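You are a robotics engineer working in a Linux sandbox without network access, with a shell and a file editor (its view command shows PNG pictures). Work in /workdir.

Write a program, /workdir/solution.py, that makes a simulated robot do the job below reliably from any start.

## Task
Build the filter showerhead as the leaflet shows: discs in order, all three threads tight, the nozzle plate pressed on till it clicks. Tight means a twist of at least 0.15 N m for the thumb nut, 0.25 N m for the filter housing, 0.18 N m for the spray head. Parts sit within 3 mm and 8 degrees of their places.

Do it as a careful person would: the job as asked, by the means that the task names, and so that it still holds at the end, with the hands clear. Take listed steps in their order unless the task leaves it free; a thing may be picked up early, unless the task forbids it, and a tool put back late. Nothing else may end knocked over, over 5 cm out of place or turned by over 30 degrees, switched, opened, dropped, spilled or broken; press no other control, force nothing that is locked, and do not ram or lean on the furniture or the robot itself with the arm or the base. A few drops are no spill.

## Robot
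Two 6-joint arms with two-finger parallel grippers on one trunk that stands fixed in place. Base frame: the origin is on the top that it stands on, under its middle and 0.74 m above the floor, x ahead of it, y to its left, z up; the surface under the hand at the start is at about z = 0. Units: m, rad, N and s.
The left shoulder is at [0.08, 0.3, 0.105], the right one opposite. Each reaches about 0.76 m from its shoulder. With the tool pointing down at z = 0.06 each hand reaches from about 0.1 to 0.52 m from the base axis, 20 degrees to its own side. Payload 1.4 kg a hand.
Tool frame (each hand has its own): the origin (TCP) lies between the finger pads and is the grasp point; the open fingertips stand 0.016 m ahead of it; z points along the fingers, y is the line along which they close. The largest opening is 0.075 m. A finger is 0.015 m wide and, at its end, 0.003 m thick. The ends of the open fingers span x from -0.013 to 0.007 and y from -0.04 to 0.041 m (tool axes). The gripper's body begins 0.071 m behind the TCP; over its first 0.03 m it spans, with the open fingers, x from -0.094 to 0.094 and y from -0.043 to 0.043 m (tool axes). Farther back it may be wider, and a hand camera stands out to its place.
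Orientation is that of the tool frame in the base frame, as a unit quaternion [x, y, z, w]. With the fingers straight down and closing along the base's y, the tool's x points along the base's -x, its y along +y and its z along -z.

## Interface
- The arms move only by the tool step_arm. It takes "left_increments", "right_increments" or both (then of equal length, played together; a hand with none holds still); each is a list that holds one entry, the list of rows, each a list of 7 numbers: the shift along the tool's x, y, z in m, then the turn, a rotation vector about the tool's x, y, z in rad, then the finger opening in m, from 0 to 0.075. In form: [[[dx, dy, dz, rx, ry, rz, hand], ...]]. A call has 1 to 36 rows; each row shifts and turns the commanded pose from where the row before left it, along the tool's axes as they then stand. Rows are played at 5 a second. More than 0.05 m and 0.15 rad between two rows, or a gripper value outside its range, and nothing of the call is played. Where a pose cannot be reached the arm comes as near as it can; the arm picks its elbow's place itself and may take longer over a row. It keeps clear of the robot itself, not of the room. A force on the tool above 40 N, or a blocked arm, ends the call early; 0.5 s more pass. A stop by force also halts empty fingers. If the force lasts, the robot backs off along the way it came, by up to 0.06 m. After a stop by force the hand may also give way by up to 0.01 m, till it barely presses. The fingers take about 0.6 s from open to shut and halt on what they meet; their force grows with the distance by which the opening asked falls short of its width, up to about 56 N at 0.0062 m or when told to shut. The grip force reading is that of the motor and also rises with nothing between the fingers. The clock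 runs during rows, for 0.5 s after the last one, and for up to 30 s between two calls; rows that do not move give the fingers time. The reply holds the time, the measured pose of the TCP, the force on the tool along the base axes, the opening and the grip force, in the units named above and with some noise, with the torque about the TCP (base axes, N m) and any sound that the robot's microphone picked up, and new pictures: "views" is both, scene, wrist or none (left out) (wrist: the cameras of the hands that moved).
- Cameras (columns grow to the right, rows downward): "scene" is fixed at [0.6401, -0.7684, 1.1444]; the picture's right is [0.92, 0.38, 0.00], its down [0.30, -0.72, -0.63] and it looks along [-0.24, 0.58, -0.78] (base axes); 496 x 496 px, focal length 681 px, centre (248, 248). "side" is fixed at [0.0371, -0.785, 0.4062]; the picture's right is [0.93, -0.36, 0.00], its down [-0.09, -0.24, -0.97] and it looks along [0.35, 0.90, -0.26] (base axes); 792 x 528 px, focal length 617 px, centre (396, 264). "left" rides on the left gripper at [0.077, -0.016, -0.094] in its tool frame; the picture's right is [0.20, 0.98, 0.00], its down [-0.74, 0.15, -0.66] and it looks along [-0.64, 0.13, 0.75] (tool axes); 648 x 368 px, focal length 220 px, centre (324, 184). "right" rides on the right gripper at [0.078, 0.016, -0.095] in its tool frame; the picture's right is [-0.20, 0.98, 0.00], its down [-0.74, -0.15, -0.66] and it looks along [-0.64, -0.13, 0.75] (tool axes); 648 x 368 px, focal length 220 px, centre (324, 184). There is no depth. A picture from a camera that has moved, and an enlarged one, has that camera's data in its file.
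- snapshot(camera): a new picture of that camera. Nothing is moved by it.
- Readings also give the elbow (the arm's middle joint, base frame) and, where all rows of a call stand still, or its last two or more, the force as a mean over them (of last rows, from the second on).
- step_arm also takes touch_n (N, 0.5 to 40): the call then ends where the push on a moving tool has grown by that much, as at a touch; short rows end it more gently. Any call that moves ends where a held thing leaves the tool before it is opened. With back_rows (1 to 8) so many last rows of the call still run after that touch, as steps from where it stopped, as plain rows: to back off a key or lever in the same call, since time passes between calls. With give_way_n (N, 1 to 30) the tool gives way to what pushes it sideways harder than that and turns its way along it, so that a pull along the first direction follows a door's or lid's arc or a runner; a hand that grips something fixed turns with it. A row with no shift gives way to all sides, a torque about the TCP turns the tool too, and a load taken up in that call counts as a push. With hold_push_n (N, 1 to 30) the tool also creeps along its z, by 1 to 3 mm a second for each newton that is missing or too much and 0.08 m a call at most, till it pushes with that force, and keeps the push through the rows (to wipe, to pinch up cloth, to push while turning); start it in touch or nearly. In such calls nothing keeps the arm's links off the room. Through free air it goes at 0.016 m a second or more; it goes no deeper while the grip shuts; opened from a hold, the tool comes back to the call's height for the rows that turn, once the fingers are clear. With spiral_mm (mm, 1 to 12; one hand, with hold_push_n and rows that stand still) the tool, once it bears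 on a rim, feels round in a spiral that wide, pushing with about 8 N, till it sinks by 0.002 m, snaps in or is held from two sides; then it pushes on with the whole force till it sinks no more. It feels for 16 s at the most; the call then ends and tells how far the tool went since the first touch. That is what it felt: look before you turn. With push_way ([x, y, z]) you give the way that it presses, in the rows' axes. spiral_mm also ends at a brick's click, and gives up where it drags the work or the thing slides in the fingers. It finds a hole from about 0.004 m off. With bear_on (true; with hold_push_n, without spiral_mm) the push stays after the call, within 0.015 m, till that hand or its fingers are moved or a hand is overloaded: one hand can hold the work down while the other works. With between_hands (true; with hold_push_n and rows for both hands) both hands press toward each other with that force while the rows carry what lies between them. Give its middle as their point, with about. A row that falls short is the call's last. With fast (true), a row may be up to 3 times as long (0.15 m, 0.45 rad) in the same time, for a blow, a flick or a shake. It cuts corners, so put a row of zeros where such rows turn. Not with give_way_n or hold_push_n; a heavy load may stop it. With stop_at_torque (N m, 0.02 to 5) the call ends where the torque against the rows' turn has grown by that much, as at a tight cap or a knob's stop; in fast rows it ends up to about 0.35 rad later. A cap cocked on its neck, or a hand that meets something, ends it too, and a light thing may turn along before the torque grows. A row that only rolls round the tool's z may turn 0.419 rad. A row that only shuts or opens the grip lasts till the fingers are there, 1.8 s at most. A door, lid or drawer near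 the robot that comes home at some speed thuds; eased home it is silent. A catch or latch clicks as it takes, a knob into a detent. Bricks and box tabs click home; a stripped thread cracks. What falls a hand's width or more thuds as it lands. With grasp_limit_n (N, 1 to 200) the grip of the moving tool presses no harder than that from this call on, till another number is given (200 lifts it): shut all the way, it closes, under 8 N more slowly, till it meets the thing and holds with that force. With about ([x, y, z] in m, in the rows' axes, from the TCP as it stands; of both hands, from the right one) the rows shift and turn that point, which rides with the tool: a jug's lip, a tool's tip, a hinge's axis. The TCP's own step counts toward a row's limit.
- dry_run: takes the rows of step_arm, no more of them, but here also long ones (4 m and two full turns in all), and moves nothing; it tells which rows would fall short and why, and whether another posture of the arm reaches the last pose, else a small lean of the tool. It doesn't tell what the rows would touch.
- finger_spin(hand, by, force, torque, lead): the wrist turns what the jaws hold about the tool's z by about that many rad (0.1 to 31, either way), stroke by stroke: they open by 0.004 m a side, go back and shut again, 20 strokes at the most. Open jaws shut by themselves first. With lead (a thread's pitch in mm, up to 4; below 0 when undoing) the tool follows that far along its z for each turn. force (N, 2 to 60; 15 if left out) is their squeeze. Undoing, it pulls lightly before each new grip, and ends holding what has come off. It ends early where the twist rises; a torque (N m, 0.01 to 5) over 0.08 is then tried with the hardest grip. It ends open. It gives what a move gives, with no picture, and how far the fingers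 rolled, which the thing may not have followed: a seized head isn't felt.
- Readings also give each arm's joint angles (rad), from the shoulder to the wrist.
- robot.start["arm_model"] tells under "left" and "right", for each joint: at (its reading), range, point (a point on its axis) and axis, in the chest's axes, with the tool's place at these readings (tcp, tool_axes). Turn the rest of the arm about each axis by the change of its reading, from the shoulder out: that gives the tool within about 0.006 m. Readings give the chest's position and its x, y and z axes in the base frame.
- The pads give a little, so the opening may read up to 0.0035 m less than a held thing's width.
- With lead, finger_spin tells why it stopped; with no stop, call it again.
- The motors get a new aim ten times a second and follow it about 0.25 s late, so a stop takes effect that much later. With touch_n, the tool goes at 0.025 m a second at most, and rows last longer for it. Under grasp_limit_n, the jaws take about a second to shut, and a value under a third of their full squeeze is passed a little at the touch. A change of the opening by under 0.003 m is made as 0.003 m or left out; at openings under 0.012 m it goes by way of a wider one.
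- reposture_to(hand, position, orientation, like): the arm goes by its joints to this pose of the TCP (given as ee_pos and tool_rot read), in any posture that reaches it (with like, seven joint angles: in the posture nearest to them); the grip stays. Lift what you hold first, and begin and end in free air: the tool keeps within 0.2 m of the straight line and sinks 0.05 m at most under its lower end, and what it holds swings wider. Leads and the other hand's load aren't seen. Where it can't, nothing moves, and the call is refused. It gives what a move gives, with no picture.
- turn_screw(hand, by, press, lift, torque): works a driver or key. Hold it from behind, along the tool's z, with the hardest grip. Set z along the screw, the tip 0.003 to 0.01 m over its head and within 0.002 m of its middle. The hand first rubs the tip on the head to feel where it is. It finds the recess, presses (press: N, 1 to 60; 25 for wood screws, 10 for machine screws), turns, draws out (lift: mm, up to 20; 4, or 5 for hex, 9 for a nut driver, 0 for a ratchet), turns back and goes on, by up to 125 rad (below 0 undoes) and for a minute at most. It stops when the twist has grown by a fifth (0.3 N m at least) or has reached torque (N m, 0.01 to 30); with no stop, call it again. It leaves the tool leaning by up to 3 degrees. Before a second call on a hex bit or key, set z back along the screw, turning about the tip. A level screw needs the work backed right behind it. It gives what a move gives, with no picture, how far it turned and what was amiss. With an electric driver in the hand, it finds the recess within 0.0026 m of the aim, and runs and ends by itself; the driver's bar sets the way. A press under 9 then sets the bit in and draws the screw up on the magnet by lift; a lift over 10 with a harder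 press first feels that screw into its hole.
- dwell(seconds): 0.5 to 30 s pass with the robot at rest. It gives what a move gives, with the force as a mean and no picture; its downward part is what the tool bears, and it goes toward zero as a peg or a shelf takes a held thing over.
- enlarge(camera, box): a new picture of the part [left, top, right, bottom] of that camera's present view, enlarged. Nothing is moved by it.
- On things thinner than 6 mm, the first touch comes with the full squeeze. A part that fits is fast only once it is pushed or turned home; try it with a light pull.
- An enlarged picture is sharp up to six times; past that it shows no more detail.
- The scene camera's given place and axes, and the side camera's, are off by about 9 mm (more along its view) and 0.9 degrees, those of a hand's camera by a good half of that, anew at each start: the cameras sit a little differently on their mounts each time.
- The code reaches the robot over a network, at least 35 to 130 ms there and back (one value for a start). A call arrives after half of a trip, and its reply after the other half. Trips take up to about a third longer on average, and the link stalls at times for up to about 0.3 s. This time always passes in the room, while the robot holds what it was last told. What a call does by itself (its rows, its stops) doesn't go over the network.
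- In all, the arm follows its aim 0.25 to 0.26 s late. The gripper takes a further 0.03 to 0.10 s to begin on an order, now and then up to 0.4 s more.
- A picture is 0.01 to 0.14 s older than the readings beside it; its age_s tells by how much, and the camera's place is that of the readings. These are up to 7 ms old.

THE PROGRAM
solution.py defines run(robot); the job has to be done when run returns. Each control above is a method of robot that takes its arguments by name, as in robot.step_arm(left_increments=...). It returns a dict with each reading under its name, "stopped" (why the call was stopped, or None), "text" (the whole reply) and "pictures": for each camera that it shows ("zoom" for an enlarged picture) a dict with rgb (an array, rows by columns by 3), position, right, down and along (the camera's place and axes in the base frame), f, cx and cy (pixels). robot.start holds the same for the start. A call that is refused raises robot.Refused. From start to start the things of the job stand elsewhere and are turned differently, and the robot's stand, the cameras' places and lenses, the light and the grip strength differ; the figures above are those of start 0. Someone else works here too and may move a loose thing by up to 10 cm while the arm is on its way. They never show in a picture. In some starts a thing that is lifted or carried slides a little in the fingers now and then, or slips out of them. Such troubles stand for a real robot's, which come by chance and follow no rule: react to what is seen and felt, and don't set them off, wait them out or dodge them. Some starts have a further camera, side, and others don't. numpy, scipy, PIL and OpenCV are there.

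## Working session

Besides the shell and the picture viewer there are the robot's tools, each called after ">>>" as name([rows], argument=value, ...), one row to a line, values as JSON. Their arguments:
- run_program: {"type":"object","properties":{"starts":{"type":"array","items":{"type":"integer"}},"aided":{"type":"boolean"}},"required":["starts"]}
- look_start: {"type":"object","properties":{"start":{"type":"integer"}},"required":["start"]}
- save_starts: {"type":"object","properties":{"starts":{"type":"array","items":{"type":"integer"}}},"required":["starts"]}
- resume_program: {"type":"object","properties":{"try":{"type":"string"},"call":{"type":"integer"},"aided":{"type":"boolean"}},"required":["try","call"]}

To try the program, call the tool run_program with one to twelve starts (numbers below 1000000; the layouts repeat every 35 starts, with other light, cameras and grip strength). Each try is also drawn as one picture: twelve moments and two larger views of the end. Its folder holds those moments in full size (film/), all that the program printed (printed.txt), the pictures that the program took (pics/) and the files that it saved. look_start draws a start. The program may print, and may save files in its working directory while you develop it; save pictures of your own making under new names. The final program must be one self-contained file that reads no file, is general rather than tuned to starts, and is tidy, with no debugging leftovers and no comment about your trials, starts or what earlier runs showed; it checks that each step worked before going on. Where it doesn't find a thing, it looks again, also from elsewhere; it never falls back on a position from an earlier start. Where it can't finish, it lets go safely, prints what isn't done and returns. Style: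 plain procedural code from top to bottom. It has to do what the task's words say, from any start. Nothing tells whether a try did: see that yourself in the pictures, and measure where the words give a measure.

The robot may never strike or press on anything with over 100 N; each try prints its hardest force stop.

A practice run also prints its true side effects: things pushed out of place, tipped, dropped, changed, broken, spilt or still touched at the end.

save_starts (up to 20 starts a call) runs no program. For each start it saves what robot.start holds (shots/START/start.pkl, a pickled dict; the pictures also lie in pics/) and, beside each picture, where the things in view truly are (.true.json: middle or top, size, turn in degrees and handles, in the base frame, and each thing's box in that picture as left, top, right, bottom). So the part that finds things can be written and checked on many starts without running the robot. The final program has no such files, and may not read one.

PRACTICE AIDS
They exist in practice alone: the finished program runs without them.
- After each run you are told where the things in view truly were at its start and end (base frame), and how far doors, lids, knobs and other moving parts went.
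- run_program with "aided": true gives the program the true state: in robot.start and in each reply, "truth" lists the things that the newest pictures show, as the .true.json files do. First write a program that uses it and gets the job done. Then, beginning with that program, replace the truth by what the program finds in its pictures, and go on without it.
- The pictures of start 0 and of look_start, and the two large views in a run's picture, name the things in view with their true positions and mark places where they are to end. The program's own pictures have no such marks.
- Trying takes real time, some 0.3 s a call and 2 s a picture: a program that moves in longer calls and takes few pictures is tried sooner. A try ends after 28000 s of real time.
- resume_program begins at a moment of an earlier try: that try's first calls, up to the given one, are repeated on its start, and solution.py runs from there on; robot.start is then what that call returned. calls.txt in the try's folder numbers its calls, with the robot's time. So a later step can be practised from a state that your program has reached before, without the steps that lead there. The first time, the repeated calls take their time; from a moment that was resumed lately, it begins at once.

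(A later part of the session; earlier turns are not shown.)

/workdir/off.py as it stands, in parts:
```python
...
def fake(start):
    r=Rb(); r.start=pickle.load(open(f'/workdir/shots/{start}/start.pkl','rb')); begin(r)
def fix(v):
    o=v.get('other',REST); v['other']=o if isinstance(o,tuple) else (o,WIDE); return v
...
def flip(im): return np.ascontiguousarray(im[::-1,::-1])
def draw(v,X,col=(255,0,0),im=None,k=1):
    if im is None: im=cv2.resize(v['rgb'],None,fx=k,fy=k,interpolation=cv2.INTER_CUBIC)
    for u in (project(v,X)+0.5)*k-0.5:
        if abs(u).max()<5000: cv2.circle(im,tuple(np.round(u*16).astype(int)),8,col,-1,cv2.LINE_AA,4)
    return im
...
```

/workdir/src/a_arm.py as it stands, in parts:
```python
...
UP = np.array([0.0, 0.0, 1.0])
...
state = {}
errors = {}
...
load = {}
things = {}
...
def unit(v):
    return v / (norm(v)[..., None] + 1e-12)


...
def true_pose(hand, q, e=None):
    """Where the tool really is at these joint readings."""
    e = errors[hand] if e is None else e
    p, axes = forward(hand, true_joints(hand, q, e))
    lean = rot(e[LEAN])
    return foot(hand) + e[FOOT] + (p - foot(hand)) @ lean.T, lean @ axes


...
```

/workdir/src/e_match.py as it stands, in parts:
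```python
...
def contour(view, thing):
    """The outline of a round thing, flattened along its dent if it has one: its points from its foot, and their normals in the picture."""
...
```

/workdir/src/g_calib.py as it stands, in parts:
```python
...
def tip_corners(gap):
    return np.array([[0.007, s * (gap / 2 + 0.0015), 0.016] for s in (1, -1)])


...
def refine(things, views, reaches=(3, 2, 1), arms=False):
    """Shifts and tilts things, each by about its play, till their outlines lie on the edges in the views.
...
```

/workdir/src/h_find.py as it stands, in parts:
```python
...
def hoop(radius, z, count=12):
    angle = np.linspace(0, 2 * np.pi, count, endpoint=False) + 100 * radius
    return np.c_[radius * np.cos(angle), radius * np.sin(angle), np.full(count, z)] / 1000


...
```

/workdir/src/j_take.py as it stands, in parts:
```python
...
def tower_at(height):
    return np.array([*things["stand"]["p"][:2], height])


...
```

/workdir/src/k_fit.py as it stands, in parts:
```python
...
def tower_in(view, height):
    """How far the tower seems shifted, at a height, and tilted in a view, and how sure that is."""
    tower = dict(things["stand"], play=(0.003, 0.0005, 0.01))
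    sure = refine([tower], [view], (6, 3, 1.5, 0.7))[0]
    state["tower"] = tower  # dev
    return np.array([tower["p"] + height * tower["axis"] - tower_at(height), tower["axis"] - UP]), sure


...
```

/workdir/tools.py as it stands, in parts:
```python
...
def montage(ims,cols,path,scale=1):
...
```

View /workdir/m.png

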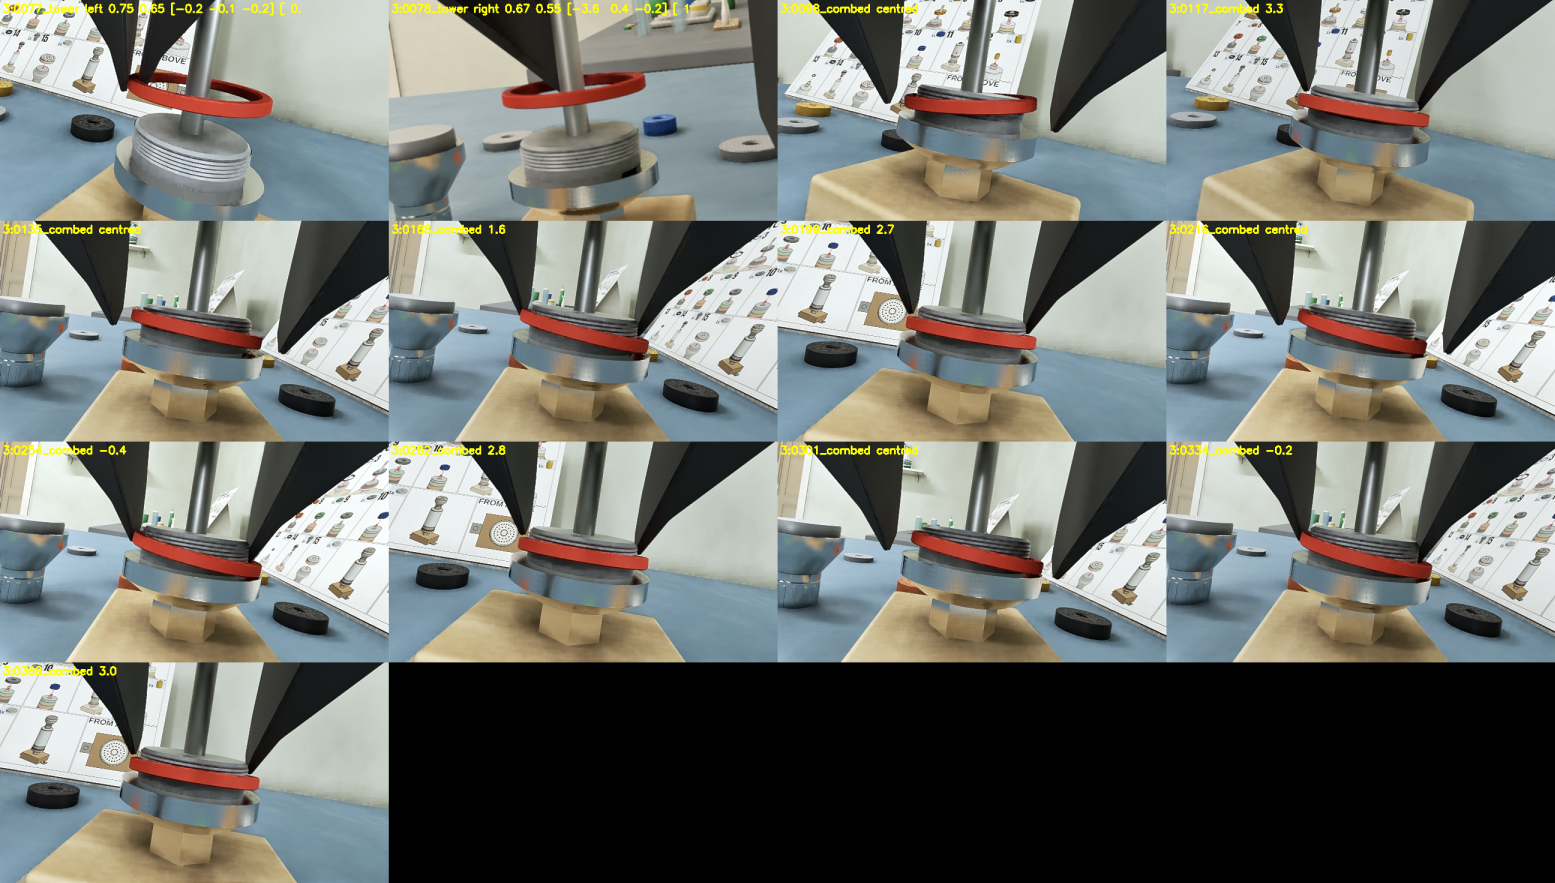

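```bash
cd /workdir; cat > t_ring.py <<'EOF'
from off import *
fake(0); ims=[]
for f in sorted(glob.glob(f'runs/{sys.argv[1]}/views/*_combed.pkl'))[:int(sys.argv[2])]:
    v=fix(pickle.load(open(f,'rb'))); errors.update(v['errors'])
    s,*rest=pickle.load(open(f'runs/{sys.argv[1]}/ck_survey.pkl','rb')); things.update(rest[4]); state['mount']=s['mount']
    askew,sure=tower_in(v,0.065)
    G=[dict(things['seal'],p=tower_at(0.0635)+askew[0],axis=unit(UP+h*120),play=(0.002,0.003,0.1)) for h in hoop(1,0,6)]+[dict(things['seal'],p=tower_at(z)+askew[0],axis=UP,play=(0.002,0.003,0.1)) for z in (0.06,0.064,0.068)]
    S=[refine([g],[v],(3,2,1,0.5))[0] for g in G]; g=G[np.argmax(S)]
    p,A=true_pose(v['hand'],v['q']); T=p+tip_corners(v['gap'])@A.T-tower_at(0)-askew[0]
    print(f[-15:-11],v['text'],'sure',round(sure,2),round(max(S),2),'ring',np.round((g['p']-askew[0]-tower_at(0))*1000,1),np.degrees(g['axis'][:2]).round(1),'tips',np.round(T*1000,1).tolist())
    if f[-15:-11] in sys.argv[3:]: ims.append(flip(draw(v,np.vstack([g['p']+contour(v,g)[0][::3],p+tip_corners(v['gap'])@A.T]),(0,255,0),k=2))[100:600,250:1050])
if ims: montage(ims,2,'/workdir/m.png',0.9)
EOF
python3 t_ring.py 052_start3 20 0254 0282; python3 t_ring.py 052_start0 8
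```

```text
0098 centred sure 0.76 0.37 ring [-0.2 -0.2 65.9] [4.7 5.7] tips [[16.2, 35.3, 61.8], [-15.6, -35.9, 61.8]]
0117 3.3 sure 0.79 0.49 ring [-1.2  0.7 63.8] [ 6.4 -2.7] tips [[17.1, 23.8, 69.3], [-5.0, -26.4, 69.3]]
0135 centred sure 0.68 0.47 ring [-0.4 -0.4 62.6] [7.6 1. ] tips [[-22.6, 31.1, 61.7], [23.2, -32.1, 60.9]]
0168 1.6 sure 0.71 0.39 ring [-0.1 -0.2 63.4] [ 6.2 -1.8] tips [[-16.0, 24.9, 67.2], [17.0, -19.5, 66.7]]
0199 2.7 sure 0.77 0.52 ring [-0.5  0.6 63.1] [ 4.7 -4.7] tips [[22.8, 18.0, 68.5], [-17.9, -18.9, 68.6]]
0216 centred sure 0.65 0.41 ring [-0.1 -0.5 62.5] [ 5.8 -3. ] tips [[-23.0, 30.1, 61.0], [22.4, -33.0, 61.6]]
0254 -0.4 sure 0.71 0.41 ring [ 0.1 -0.9 62.1] [ 5.9 -2.1] tips [[-16.8, 23.7, 65.0], [15.4, -20.5, 65.0]]
0282 2.8 sure 0.78 0.52 ring [-0.6  0.4 63.2] [ 4.5 -4.6] tips [[22.6, 17.8, 68.7], [-17.9, -18.9, 68.6]]
0301 centred sure 0.76 0.42 ring [-0.4  0.8 65.3] [0.1 0.1] tips [[-24.0, 32.0, 59.1], [21.6, -31.0, 58.8]]
0334 -0.2 sure 0.71 0.41 ring [ 0.4 -0.9 62.1] [ 5.6 -1.9] tips [[-16.4, 24.1, 65.3], [16.3, -20.0, 65.2]]
0368 3.0 sure 0.79 0.43 ring [-0.7  0.3 63.3] [ 4.1 -4.5] tips [[22.9, 17.9, 68.9], [-18.0, -18.8, 68.8]]
0112 centred sure 0.76 0.57 ring [ 0.3  1.1 67.2] [0.2 1.3] tips [[30.0, 26.0, 61.7], [-27.8, -26.1, 61.3]]
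0143 4.4 sure 0.83 0.4 ring [ 0.1  0.9 63.9] [ 5.3 -5.1] tips [[23.2, 16.0, 69.6], [-17.6, -20.7, 69.6]]
0162 centred sure 0.68 0.44 ring [-0.3  0.9 64.1] [ 5.5 -3.9] tips [[-5.0, 38.6, 59.5], [3.6, -38.9, 58.9]]
0193 2.4 sure 0.79 0.43 ring [-0.8  0.6 62.7] [6.4 0.9] tips [[-2.4, 25.1, 67.1], [3.4, -29.5, 67.3]]
0221 2.5 sure 0.75 0.44 ring [-0.2  0.9 64.4] [ 0.5 -2.6] tips [[29.5, 2.2, 68.3], [-24.2, -8.9, 67.8]]
0241 centred sure 0.75 0.39 ring [-0.4  0.6 63.2] [ 0.8 -6.4] tips [[-3.9, 38.6, 62.0], [4.3, -38.3, 61.8]]
0268 1.2 sure 0.7 0.49 ring [-0.6  0.5 60.7] [1.8 1. ] tips [[1.1, 26.0, 66.1], [7.4, -29.0, 66.2]]
0299 0.3 sure 0.72 0.58 ring [-0.1  0.3 60.1] [ 0.  -0.3] tips [[29.5, 4.3, 65.9], [-24.6, -7.5, 65.8]]
```

View /workdir/m.png

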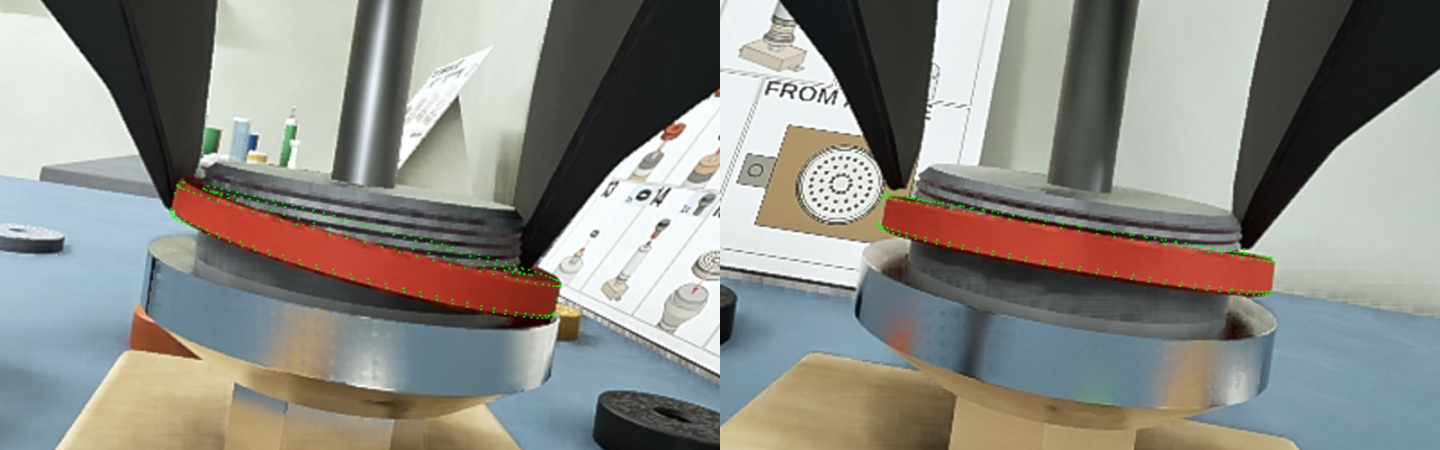

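```bash
cd /workdir; for s in 0 1 5; do echo "--- $s"; grep -h "shift\|twists\|screw\|pushed [0-9][0-9]" runs/052_start$s/log.txt | sed 's/np.float64//; s/ shift (inf,)//; s/\(\.[0-9][0-9]\)[0-9]*)/\1)/' | cut -c1-120 | paste -sd'|' ; done; sed -n '/^== checkpoint second/,/^== checkpoint thumb/p' runs/052_start0/log.txt | cut -c1-110 | tail -32; grep -h "sunk\|landed" runs/052_start[015]/log.txt | sed 's/ n[0-9]* F/ F/; s/ w .*//' | paste -sd'|' | sed 's/  */ /g'
```

```text
--- 0
seal left 0.33|first mesh None inf shift ((0.30), 'right')|first mesh left 0.04|copper disc left 0.01|calcium disc left 0.04|carbon disc left 0.04|clay disc left 0.04|zeolite disc left 0.04|second mesh left 0.04|thumb nut left 0.01|  screw left [ 38. -48.   2. -88.]|  twists [0.02 0.13 0.4 ]|housing None inf shift ((0.15), 'right')|housing left 0.42|  screw left [  60.  -48.  -18. -113.]|  twists [-0.02  0.04  0.23  0.21  0.3   0.49]|flow limiter right 0.0|washer right 0.03|spray head right 0.0|  screw right [50. 36. 96. -9.]|  twists [0.06 0.11 0.2  0.27 0.31 0.32 0.42]|nozzle plate right 0.05|  pushed 21 239.9 n1407 F [ 1.4  2.6 21.4] w 0.0 g 27.7
--- 1
seal right 0.26|first mesh right 0.13|copper disc right 0.69 shift ((0.02), 'left')|copper disc right 0.02|calcium disc None inf shift ((0.01), 'left')|calcium disc None inf shift ((0.01), 'left')|calcium disc right 0.09|carbon disc right 0.12|clay disc None inf shift ((0.01), 'left')|clay disc right 0.01|zeolite disc None inf shift ((0.02), 'left')|zeolite disc right 0.06|second mesh right 0.01|thumb nut None inf shift ((0.02), 'left')|thumb nut right 0.02|  screw right [ 38.  48. 123. -12.]|  twists [0.01 0.08 0.12 0.12 0.29 0.18 0.22 0.19 0.39]|housing right 0.57|  screw right [ 60.  48. 123.  18.]|  twists [-0.02  0.03  0.16  0.34  0.19  0.35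  0.35  0.54]|flow limiter right 0.01|washer right 0.06|washer right 0.41|spray head right 0.01|  screw right [ 50.  48. 108.  -7.]|  twists [0.05 0.08 0.2  0.24 0.32 0.36]|nozzle plate left 0.03|  pushed 21 240.2 n1400 F [-0.5 -2.2 20.3] w 0.0 g 42.0
--- 5
seal right 0.3|first mesh None inf shift ((0.03), 'left')|first mesh right 0.04|copper disc None inf shift ((0.03), 'left')|copper disc right 0.02|calcium disc right 0.1|carbon disc None inf shift ((0.06), 'left')|carbon disc right 0.02|clay disc None inf shift ((0.02), 'left')|clay disc right 0.02|zeolite disc None inf shift ((0.10), 'left')|zeolite disc right 0.02|second mesh right 0.07|thumb nut None inf shift ((0.01), 'left')|thumb nut right 0.01|  screw right [ 38.  42. 107. -13.]|  twists [0.08 0.08 0.08 0.12 0.09 0.05]|  twists [0.01 0.08 0.11 0.09 0.14 0.12]|  twists [0.05 0.11 0.21 0.25 0.22 0.22 0.29 0.24 0.21 0.21 0.37]|housing None inf shift ((2.32), 'right')|housing left 0.32|  screw left [  60.  -42.  -12. -117.]|  twists [0.03 0.25 0.79]|flow limiter right 0.01|washer None inf shift ((0.10), 'right')|washer right 0.05|spray head right 0.01|  screw right [ 50.  42. 102.  -8.]|  twists [0.02 0.11 0.17 0.17 0.19 0.21 0.2  0.22 0.24 0.24 0.38]|nozzle plate right 0.03|  pushed 18 243.9 n1562 F [-0.6 -1.9 17.7] w 0.0 g 43.9
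  off [-0.  -0.7 -1.2] [-0.6 -0. ]
  sunk [  1.   -0.1 165.3] n704 F [-1.1  0.2  2.8] w 0.0253 g 35.2
  screw left [ 38. -48.   2. -88.]
  stroke -87.0 -0.01 164.0 163.0 0.0253
  stroke -87.0 0.04 163.6 159.8 0.0251
  stroke -87.0 0.06 163.2 162.2 0.0252
  stroke -87.0 0.09 162.8 162.1 0.0249
  stroke -87.0 0.07 162.4 161.0 0.0249
  stroke -87.0 0.0 162.0 160.0 0.0249
  stroke -87.0 0.08 161.6 160.4 0.0251
  stroke -87.0 0.04 161.2 155.6 0.0253
  stroke -87.0 0.02 160.8 159.3 0.0249
  stroke -87.0 0.01 160.4 160.1 0.0251
  stroke -87.0 0.04 160.1 158.9 0.0251
  stroke -87.0 0.07 159.7 157.8 0.0251
  stroke -87.0 0.07 159.3 156.8 0.0251
  stroke -87.0 0.05 158.9 158.5 0.0251
  stroke -87.0 0.04 158.5 158.0 0.0251
  stroke -87.0 0.02 158.1 156.8 0.0251
  stroke -87.0 0.06 157.7 156.8 0.0251
  stroke -87.0 0.0 157.3 153.2 0.0252
  stroke -87.0 0.08 156.9 155.8 0.0249
  stroke -87.0 0.07 156.5 155.1 0.0251
  stroke -87.0 0.06 156.1 154.2 0.0251
  stroke -87.0 0.08 155.7 154.4 0.0251
  stroke -87.0 0.02 155.3 154.4 0.0251
  stroke -87.0 0.11 155.0 153.5 0.0251
STOP 884 stopped in row 5 (left hand): the torque grew by the amount asked; the commanded pose is now the meas
  twists [0.02 0.13 0.4 ]
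  stroke -14.0 0.4 155.0 154.9 0.0251
  tower 896 right 0.54 0.63 [-0.7 -0.1 -0.2] [ -0.5   0.5 154.9] [0.7 0.9]
== checkpoint thumb nut call 897 t 1379.7 cpu 109
 sunk [-0.2 0. 85.3] F [-0.4 0.6 1.4]| sunk [ 0.1 0. 162.2] F [ 1. -0.8 -0.1]| landed [ 0.2 -0.2 73.6] F [-2.1 2.5 5.7]| sunk [ -0.6 -0.2 162.1] F [ 1.2 -0.8 0.3]| landed [ 0.5 -0.1 81.6] F [-0.7 0.3 3.1]| sunk [ -0.3 -0. 161.5] F [0.6 0.4 0.6]| landed [ 0.3 -0.6 94.8] F [0.8 0.5 0.9]| sunk [ 0.8 -0.3 165.5] F [-0.4 0.3 5. ]| sunk [ -0.1 0. 160.1] F [ 0. -0.4 0.3]| landed [ 0.2 -0.3 107.8] F [0.7 0.2 1.6]| sunk [ -0.4 0.4 162.4] F [ 0.8 -0.7 0.5]| landed [ 0. -0.4 120.7] F [1.7 0.1 2.4]| sunk [ -0. 0.8 162.1] F [ 1.7 -0.5 0.8]| landed [ -0. -0.3 133.7] F [ 0.4 -0.5 3.1]| sunk [ 0.1 0.5 162.2] F [ 0.7 -2.9 0.9]| landed [ -0.2 -0.4 146.5] F [-0.5 -0.5 2.5]| sunk [ 1. -0.1 165.3] F [-1.1 0.2 2.8]| sunk [ -0.1 0.1 148.7] F [ 0.8 -0.1 0. ]| landed [-2.1 1.1 71.5] F [-7.9 7.2 5.4]| sunk [ -0.4 0.1 190.6] F [ 0.5 -0.4 0.1]| landed [ 0.4 -0.1 186.7] F [-1.1 0.2 4.5]| sunk [ -0.1 -0.7 206.5] F [0.6 1. 1.6]| sunk [ -0. -0.1 194.5] F [ 1.6 -0.7 0.3]| landed [ -0.2 1. 188.1] F [0.7 1.3 2.9]| sunk [ 0.3 -0.3 238.9] F [1.1 0.5 0.4]| sunk [ 0.5 -0.3 85.5] F [1.3 0.4 1.8]| sunk [ -0.7 -0.8 161.3] F [0.1 0.3 0. ]| landed [ 0.7 0.1 74. ] F [-0.7 -1.7 4.7]| sunk [ -0.3 -0.3 162.3] F [1. 1.2 0.7]| landed [ 0.5 0.1 81.6] F [-1.6 -2.5 7.1]| sunk [ -0.1 -0.1 160.8] F [-0.2 0.7 -0.1]| landed [ 0.6 0.7 94.9] F [-0.6 -2.1 4.1]| sunk [ -0.8 -0.9 160.7] F [ 0.2 -0.7 0.2]| landed [ -0. 0.9 107.6] F [-2. -0.7 6.8]| sunk [ 0.3 -0.5 161.4] F [ 0.2 0.8 -0.5]| landed [ 0.9 0.3 120.8] F [-1. -0.6 3.7]| sunk [ 0.2 0.2 162.6] F [0.2 0.2 0.8]| landed [ 0.1 0.8 134.1] F [ 0.5 -0.1 3.6]| sunk [ -0.3 0.7 161.9] F [-0.9 -0.9 0.6]| landed [ -0.3 0.3 146.6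] F [-0.8 -0.9 3.8]| sunk [ 0.1 0.6 166.7] F [-2.5 -1.1 4.4]| sunk [ -0.5 -0.6 163.6] F [-2.5 -2.8 6.4]| sunk [ -2. -3.7 148.2] F [ 1.1 0.7 -1. ]| landed [-1.5 -3.2 67.7] F [-13.4 -14.4 7.7]| sunk [ -0.3 0.4 190.5] F [0.6 1.4 2.1]| landed [ 0.7 0.1 185.5] F [0.1 0.1 2.2]| sunk [ 0.3 -0.4 206.4] F [-0.1 1. 0.9]| sunk [ -0.7 -0.8 195.5] F [ 0.4 1.3 -0.7]| landed [ 0.6 0.1 188.1] F [ 1.4 -0.9 2.4]| sunk [ -0.3 -0. 238.8] F [ 0.8 -1.2 0.7]| sunk [-1.2 -0.3 85.6] F [-0.1 0.1 1.2]| sunk [ -0.3 0.3 162.2] F [1.1 0.7 0.2]| landed [ 0.6 0.8 73.8] F [-1.2 -0.5 5.5]| sunk [ -0.5 -0.6 161.7] F [ 1. 0.5 -0.6]| landed [ 0.9 0.5 81.3] F [-0.9 -1.6 5.8]| sunk [ -0.2 -0.5 160.9] F [ 0.1 -0.7 0.7]| landed [ 0.9 0.4 94.7] F [-2. -0.6 4. ]| sunk [ -0.7 -0.3 161.8] F [0.9 1.6 0.2]| landed [ 0.8 0.2 106.8] F [0. 0.5 5.3]| sunk [ -0.1 0.1 162. ] F [ 1.8 1. -0.1]| landed [ 0.9 0.3 120.3] F [0.7 1.1 1.8]| sunk [ -0.1 -0.1 162.2] F [1.6 0.2 1.9]| landed [ 0. 0.6 134. ] F [ 0.8 -0.5 2. ]| sunk [ -0.4 -0.4 162. ] F [0.7 1.5 1. ]| landed [ 0.2 0.2 146.6] F [-1.3 -0.4 2.7]| sunk [ 0.2 0.4 166.7] F [-0.1 0.8 1.1]| sunk [ -0.3 0. 163.8] F [-2.5 -1.8 4.8]| sunk [ -1.2 1.7 148.8] F [0.3 0.4 0.4]| landed [-0.5 -0.2 71.4] F [-5.3 5.5 5.1]| sunk [ -0.4 0. 188.6] F [-0.4 0. -0.3]| landed [ 0.4 0.2 186. ] F [ 0.7 -0.2 3.1]| sunk [ -0.3 0.1 206.3] F [1.2 1.9 1.3]| sunk [ -0.9 -0.5 193.9] F [0.4 0.8 0.3]| landed [ 0.2 -0.1 188.3] F [ 2. -0.4 1.2]| sunk [ -0.4 -0.1 238.5] F [0.5 0. 1. ]
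```

```bash
cd /workdir; cat tf.py; ls runs/020_start0/views | head -3; python3 - <<'EOF'
import pickle
W=pickle.load(open('W.pkl','rb')); print(type(W),list(W)[:3]); print(W[0] if isinstance(W,dict) else W[0])
EOF
cat runs/052_start0/calls.txt | tail -2
```

```text
from off import *
import time
TN={'first mesh':'mesh','second mesh':'mesh','housing':'filter housing','seal':'housing seal','washer':'rubber','copper disc':'copper','clay disc':'clay','zeolite disc':'zeo','carbon disc':'carb','calcium disc':'calc'}
def report(s,T):
    D={}
    for n,t in things.items():
        P=[np.array(x['centre']) for x in T if x['name'].startswith(TN.get(n,n))]
        if P: D[n]=min((middle_of(t)-x for x in P),key=lambda d:norm(d[:2]))
    off=np.median(list(D.values()),0)*[1,1,0]
    return f'{s} '+' '.join(f"{n[:4]}:{t.get('sure',0)*100:.0f}"+(f"({norm((D[n]-off)[:2])*1000:.0f})" if n in D else f"[{np.degrees(t['yaw'])%180:.0f}]")+(f"t{np.degrees(np.arccos(t['axis'][2])):.0f}" if n in('seal','washer') else '') for n,t in things.items())
if __name__=='__main__':
  for s in map(int,sys.argv[1:]):
    things.clear(); V=survey_views(s); t0=time.time()
    for h in SIDE: find_tips([v for v in V if v['hand']==h])
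    identify(V); print(report(s,WORLD[s%35]),round(time.time()-t0),flush=True)
    pickle.dump((dict(errors),dict(things)),open(f'id{s}.pkl','wb'))
0000_start.pkl
0001_start.pkl
0006_wide.pkl
<class 'list'> [[{'name': 'housing seal', 'centre': [0.332, -0.222, 0.019], 'size': [0.059, 0.059, 0.005], 'yaw': -85.0, 'tilt': 1, 'foot_top_z': [0.016, 0.023], 'box': [439, 428, 491, 461]}, {'name': 'mesh screen', 'centre': [0.548, -0.107, 0.004], 'size': [0.046, 0.046, 0.008], 'yaw': 136.0, 'tilt': 0, 'foot_top_z': [0.0, 0.008], 'box': [545, 374, 576, 393]}, {'name': 'copper filter disc', 'centre': [0.422, 0.104, 0.007], 'size': [0.046, 0.046, 0.013], 'yaw': -140.0, 'tilt': 0, 'foot_top_z': [0.0, 0.013], 'box': [409, 333, 436, 351]}, {'name': 'calcium filter disc', 'centre': [0.309, 0.22, 0.007], 'size': [0.046, 0.046, 0.013], 'yaw': 124.0, 'tilt': 0, 'foot_top_z': [0.0, 0.013]}, {'name': 'carbon filter disc', 'centre': [0.504, 0.269, 0.007], 'size': [0.046, 0.046, 0.013], 'yaw': 155.0, 'tilt': 0, 'foot_top_z': [0.0, 0.013], 'box': [416, 299, 440, 313]}, {'name': 'clay filter disc', 'centre': [0.542, 0.103, 0.007], 'size': [0.046, 0.046, 0.013], 'yaw': 165.0, 'tilt': 0, 'foot_top_z': [0.0, 0.013], 'box': [473, 324, 500, 341]}, {'name': 'zeolite filter disc', 'centre': [0.411, 0.199, 0.007], 'size': [0.046, 0.046, 0.013], 'yaw': 30.0, 'tilt': 0, 'foot_top_z': [0.0, 0.013], 'box': [384, 316, 409, 332]}, {'name': 'mesh screen', 'centre': [0.247, 0.054, 0.004], 'size': [0.046, 0.046, 0.008], 'yaw': -2.0, 'tilt': 0, 'foot_top_z': [0.0, 0.008], 'box': [326, 363, 344, 381]}, {'name': 'flow limiter', 'centre': [0.33, -0.131, 0.01], 'size': [0.013, 0.013, 0.02], 'yaw': 85.0, 'tilt': 0, 'foot_top_z': [0.0, 0.021], 'box': [425, 406, 435, 424]}, {'name': 'rubber washer', 'centre': [0.34, -0.28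, 0.02], 'size': [0.021, 0.02, 0.005], 'yaw': -90.0, 'tilt': 0, 'foot_top_z': [0.017, 0.022], 'box': [486, 462, 506, 478]}, {'name': 'thumb nut', 'centre': [0.33, 0.102, 0.007], 'size': [0.028, 0.028, 0.013], 'yaw': -65.0, 'tilt': 0, 'foot_top_z': [0.0, 0.013]}, {'name': 'filter housing', 'centre': [0.605, -0.172, 0.029], 'size': [0.058, 0.058, 0.131], 'yaw': 79.0, 'tilt': 90, 'foot_top_z': [0.0, 0.058], 'box': [603, 353, 652, 421]}, {'name': 'spray head', 'centre': [0.299, -0.025, 0.031], 'size': [0.058, 0.058, 0.062], 'yaw': 76.0, 'tilt': 0, 'foot_top_z': [0.0, 0.063], 'box': [358, 343, 400, 396]}, {'name': 'nozzle plate', 'centre': [0.427, -0.155, 0.007], 'size': [0.058, 0.058, 0.013], 'yaw': -76.0, 'tilt': 0, 'foot_top_z': [0.0, 0.013], 'box': [483, 398, 529, 428]}, {'name': 'leaflet', 'centre': [0.715, 0.176, 0.133], 'size': [0.42, 0.193, 0.265], 'yaw': -90.0, 'tilt': 0, 'foot_top_z': [0.0, 0.265], 'box': [454, 162, 666, 359]}], [{'name': 'housing seal', 'centre': [0.24, -0.215, 0.02], 'size': [0.059, 0.059, 0.005], 'yaw': -90.0, 'tilt': 0, 'foot_top_z': [0.017, 0.022], 'box': [440, 302, 458, 309]}, {'name': 'mesh screen', 'centre': [0.389, 0.05, 0.004], 'size': [0.046, 0.046, 0.008], 'yaw': -146.0, 'tilt': 0, 'foot_top_z': [0.0, 0.008]}, {'name': 'copper filter disc', 'centre': [0.333, 0.194, 0.007], 'size': [0.046, 0.046, 0.013], 'yaw': 17.0, 'tilt': 0, 'foot_top_z': [0.0, 0.013], 'box': [330, 332, 346, 342]}, {'name': 'calcium filter disc', 'centre': [0.428, 0.343, 0.007], 'size': [0.046, 0.046, 0.013], 'yaw': 17.0, 'tilt': 0, 'foot_top_z': [0.0, 0.013], 'box': [271, 338, 287, 348]}, {'name': 'carbon filter disc', 'centre': [0.412, 0.167, 0.007], 'size': [0.046, 0.046, 0.013], 'yaw': -112.0, 'tilt': 0, 'foot_top_z': [0.0, 0.013], 'box': [320, 324, 335, 333]}, {'name':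 'clay filter disc', 'centre': [0.108, 0.07, 0.007], 'size': [0.046, 0.046, 0.013], 'yaw': -76.0, 'tilt': 0, 'foot_top_z': [0.0, 0.013], 'box': [415, 339, 431, 349]}, {'name': 'zeolite filter disc', 'centre': [0.227, 0.227, 0.007], 'size': [0.046, 0.046, 0.013], 'yaw': 176.0, 'tilt': 0, 'foot_top_z': [0.0, 0.013], 'box': [347, 344, 361, 355]}, {'name': 'mesh screen', 'centre': [0.449, -0.111, 0.004], 'size': [0.046, 0.046, 0.008], 'yaw': 86.0, 'tilt': 0, 'foot_top_z': [0.0, 0.008], 'box': [375, 301, 388, 307]}, {'name': 'flow limiter', 'centre': [0.319, -0.216, 0.01], 'size': [0.013, 0.013, 0.02], 'yaw': 46.0, 'tilt': 0, 'foot_top_z': [0.0, 0.021]}, {'name': 'rubber washer', 'centre': [0.24, -0.28, 0.02], 'size': [0.021, 0.02, 0.005], 'yaw': -90.0, 'tilt': 0, 'foot_top_z': [0.017, 0.022]}, {'name': 'thumb nut', 'centre': [0.397, 0.246, 0.007], 'size': [0.028, 0.028, 0.013], 'yaw': -84.0, 'tilt': 0, 'foot_top_z': [0.0, 0.013], 'box': [306, 333, 316, 340]}, {'name': 'filter housing', 'centre': [0.462, -0.464, 0.029], 'size': [0.058, 0.058, 0.131], 'yaw': -77.0, 'tilt': 90, 'foot_top_z': [0.0, 0.058], 'box': [426, 264, 461, 284]}, {'name': 'spray head', 'centre': [0.443, -0.269, 0.031], 'size': [0.058, 0.058, 0.062], 'yaw': 107.0, 'tilt': 0, 'foot_top_z': [0.0, 0.063], 'box': [406, 276, 422, 296]}, {'name': 'nozzle plate', 'centre': [0.15, -0.078, 0.007], 'size': [0.058, 0.058, 0.013], 'yaw': -151.0, 'tilt': 0, 'foot_top_z': [0.0, 0.013], 'box': [435, 322, 453, 333]}, {'name': 'leaflet', 'centre': [0.589, 0.225, 0.133], 'size': [0.42, 0.193, 0.265], 'yaw': -91.0, 'tilt': 0, 'foot_top_z': [0.0, 0.265], 'box': [203, 232, 346, 348]}, {'name': 'masking tape', 'centre': [0.63, -0.61, 0.013], 'size': [0.112, 0.112, 0.025], 'yaw': -95.0, 'tilt': 0, 'foot_top_z': [0.0, 0.025], 'box':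 [422, 255, 450, 269]}], [{'name': 'housing seal', 'centre': [0.34, -0.215, 0.02], 'size': [0.059, 0.059, 0.005], 'yaw': -90.0, 'tilt': 0, 'foot_top_z': [0.017, 0.022]}, {'name': 'mesh screen', 'centre': [0.306, 0.05, 0.004], 'size': [0.046, 0.046, 0.008], 'yaw': -8.0, 'tilt': 0, 'foot_top_z': [0.0, 0.008], 'box': [395, 352, 416, 362]}, {'name': 'copper filter disc', 'centre': [0.174, 0.219, 0.007], 'size': [0.046, 0.046, 0.013], 'yaw': 117.0, 'tilt': 0, 'foot_top_z': [0.0, 0.013], 'box': [412, 382, 436, 397]}, {'name': 'calcium filter disc', 'centre': [0.514, -0.141, 0.007], 'size': [0.046, 0.046, 0.013], 'yaw': -2.0, 'tilt': 0, 'foot_top_z': [0.0, 0.013], 'box': [360, 319, 379, 329]}, {'name': 'carbon filter disc', 'centre': [0.393, 0.057, 0.007], 'size': [0.046, 0.046, 0.013], 'yaw': -52.0, 'tilt': 0, 'foot_top_z': [0.0, 0.013], 'box': [359, 345, 380, 357]}, {'name': 'clay filter disc', 'centre': [0.225, 0.084, 0.007], 'size': [0.046, 0.046, 0.013], 'yaw': -126.0, 'tilt': 0, 'foot_top_z': [0.0, 0.013], 'box': [421, 360, 430, 372]}, {'name': 'zeolite filter disc', 'centre': [0.443, 0.291, 0.007], 'size': [0.046, 0.046, 0.013], 'yaw': -33.0, 'tilt': 0, 'foot_top_z': [0.0, 0.013], 'box': [274, 371, 298, 385]}, {'name': 'mesh screen', 'centre': [0.505, -0.015, 0.004], 'size': [0.046, 0.046, 0.008], 'yaw': 82.0, 'tilt': 0, 'foot_top_z': [0.0, 0.008], 'box': [335, 333, 355, 342]}, {'name': 'flow limiter', 'centre': [0.457, -0.177, 0.01], 'size': [0.013, 0.013, 0.02], 'yaw': 42.0, 'tilt': 0, 'foot_top_z': [0.0, 0.021]}, {'name': 'rubber washer', 'centre': [0.34, -0.28, 0.02], 'size': [0.021, 0.02, 0.005], 'yaw': -90.0, 'tilt': 0, 'foot_top_z': [0.017, 0.022]}, {'name': 'thumb nut', 'centre': [0.44, 0.129, 0.007], 'size': [0.028, 0.028, 0.013], 'yaw': -9.0, 'tilt': 0, 'foot_top_z':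 [0.0, 0.013], 'box': [326, 352, 340, 361]}, {'name': 'filter housing', 'centre': [0.554, -0.393, 0.029], 'size': [0.058, 0.058, 0.131], 'yaw': -13.0, 'tilt': 90, 'foot_top_z': [0.0, 0.058], 'box': [389, 282, 412, 310]}, {'name': 'spray head', 'centre': [0.293, -0.123, 0.031], 'size': [0.058, 0.058, 0.062], 'yaw': -63.0, 'tilt': 0, 'foot_top_z': [0.0, 0.063]}, {'name': 'nozzle plate', 'centre': [0.334, -0.477, 0.007], 'size': [0.058, 0.058, 0.013], 'yaw': -164.0, 'tilt': 0, 'foot_top_z': [0.0, 0.013], 'box': [476, 300, 497, 310]}, {'name': 'leaflet', 'centre': [0.672, 0.128, 0.133], 'size': [0.42, 0.193, 0.265], 'yaw': -90.0, 'tilt': 0, 'foot_top_z': [0.0, 0.265], 'box': [151, 229, 336, 377]}]]
[{'name': 'housing seal', 'centre': [0.332, -0.222, 0.019], 'size': [0.059, 0.059, 0.005], 'yaw': -85.0, 'tilt': 1, 'foot_top_z': [0.016, 0.023], 'box': [439, 428, 491, 461]}, {'name': 'mesh screen', 'centre': [0.548, -0.107, 0.004], 'size': [0.046, 0.046, 0.008], 'yaw': 136.0, 'tilt': 0, 'foot_top_z': [0.0, 0.008], 'box': [545, 374, 576, 393]}, {'name': 'copper filter disc', 'centre': [0.422, 0.104, 0.007], 'size': [0.046, 0.046, 0.013], 'yaw': -140.0, 'tilt': 0, 'foot_top_z': [0.0, 0.013], 'box': [409, 333, 436, 351]}, {'name': 'calcium filter disc', 'centre': [0.309, 0.22, 0.007], 'size': [0.046, 0.046, 0.013], 'yaw': 124.0, 'tilt': 0, 'foot_top_z': [0.0, 0.013]}, {'name': 'carbon filter disc', 'centre': [0.504, 0.269, 0.007], 'size': [0.046, 0.046, 0.013], 'yaw': 155.0, 'tilt': 0, 'foot_top_z': [0.0, 0.013], 'box': [416, 299, 440, 313]}, {'name': 'clay filter disc', 'centre': [0.542, 0.103, 0.007], 'size': [0.046, 0.046, 0.013], 'yaw': 165.0, 'tilt': 0, 'foot_top_z': [0.0, 0.013], 'box': [473, 324, 500, 341]}, {'name': 'zeolite filter disc', 'centre': [0.411, 0.199, 0.007], 'size':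 [0.046, 0.046, 0.013], 'yaw': 30.0, 'tilt': 0, 'foot_top_z': [0.0, 0.013], 'box': [384, 316, 409, 332]}, {'name': 'mesh screen', 'centre': [0.247, 0.054, 0.004], 'size': [0.046, 0.046, 0.008], 'yaw': -2.0, 'tilt': 0, 'foot_top_z': [0.0, 0.008], 'box': [326, 363, 344, 381]}, {'name': 'flow limiter', 'centre': [0.33, -0.131, 0.01], 'size': [0.013, 0.013, 0.02], 'yaw': 85.0, 'tilt': 0, 'foot_top_z': [0.0, 0.021], 'box': [425, 406, 435, 424]}, {'name': 'rubber washer', 'centre': [0.34, -0.28, 0.02], 'size': [0.021, 0.02, 0.005], 'yaw': -90.0, 'tilt': 0, 'foot_top_z': [0.017, 0.022], 'box': [486, 462, 506, 478]}, {'name': 'thumb nut', 'centre': [0.33, 0.102, 0.007], 'size': [0.028, 0.028, 0.013], 'yaw': -65.0, 'tilt': 0, 'foot_top_z': [0.0, 0.013]}, {'name': 'filter housing', 'centre': [0.605, -0.172, 0.029], 'size': [0.058, 0.058, 0.131], 'yaw': 79.0, 'tilt': 90, 'foot_top_z': [0.0, 0.058], 'box': [603, 353, 652, 421]}, {'name': 'spray head', 'centre': [0.299, -0.025, 0.031], 'size': [0.058, 0.058, 0.062], 'yaw': 76.0, 'tilt': 0, 'foot_top_z': [0.0, 0.063], 'box': [358, 343, 400, 396]}, {'name': 'nozzle plate', 'centre': [0.427, -0.155, 0.007], 'size': [0.058, 0.058, 0.013], 'yaw': -76.0, 'tilt': 0, 'foot_top_z': [0.0, 0.013], 'box': [483, 398, 529, 428]}, {'name': 'leaflet', 'centre': [0.715, 0.176, 0.133], 'size': [0.42, 0.193, 0.265], 'yaw': -90.0, 'tilt': 0, 'foot_top_z': [0.0, 0.265], 'box': [454, 162, 666, 359]}]
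1412 2210.8 s enlarge
1413 2213.6 s step_arm
```

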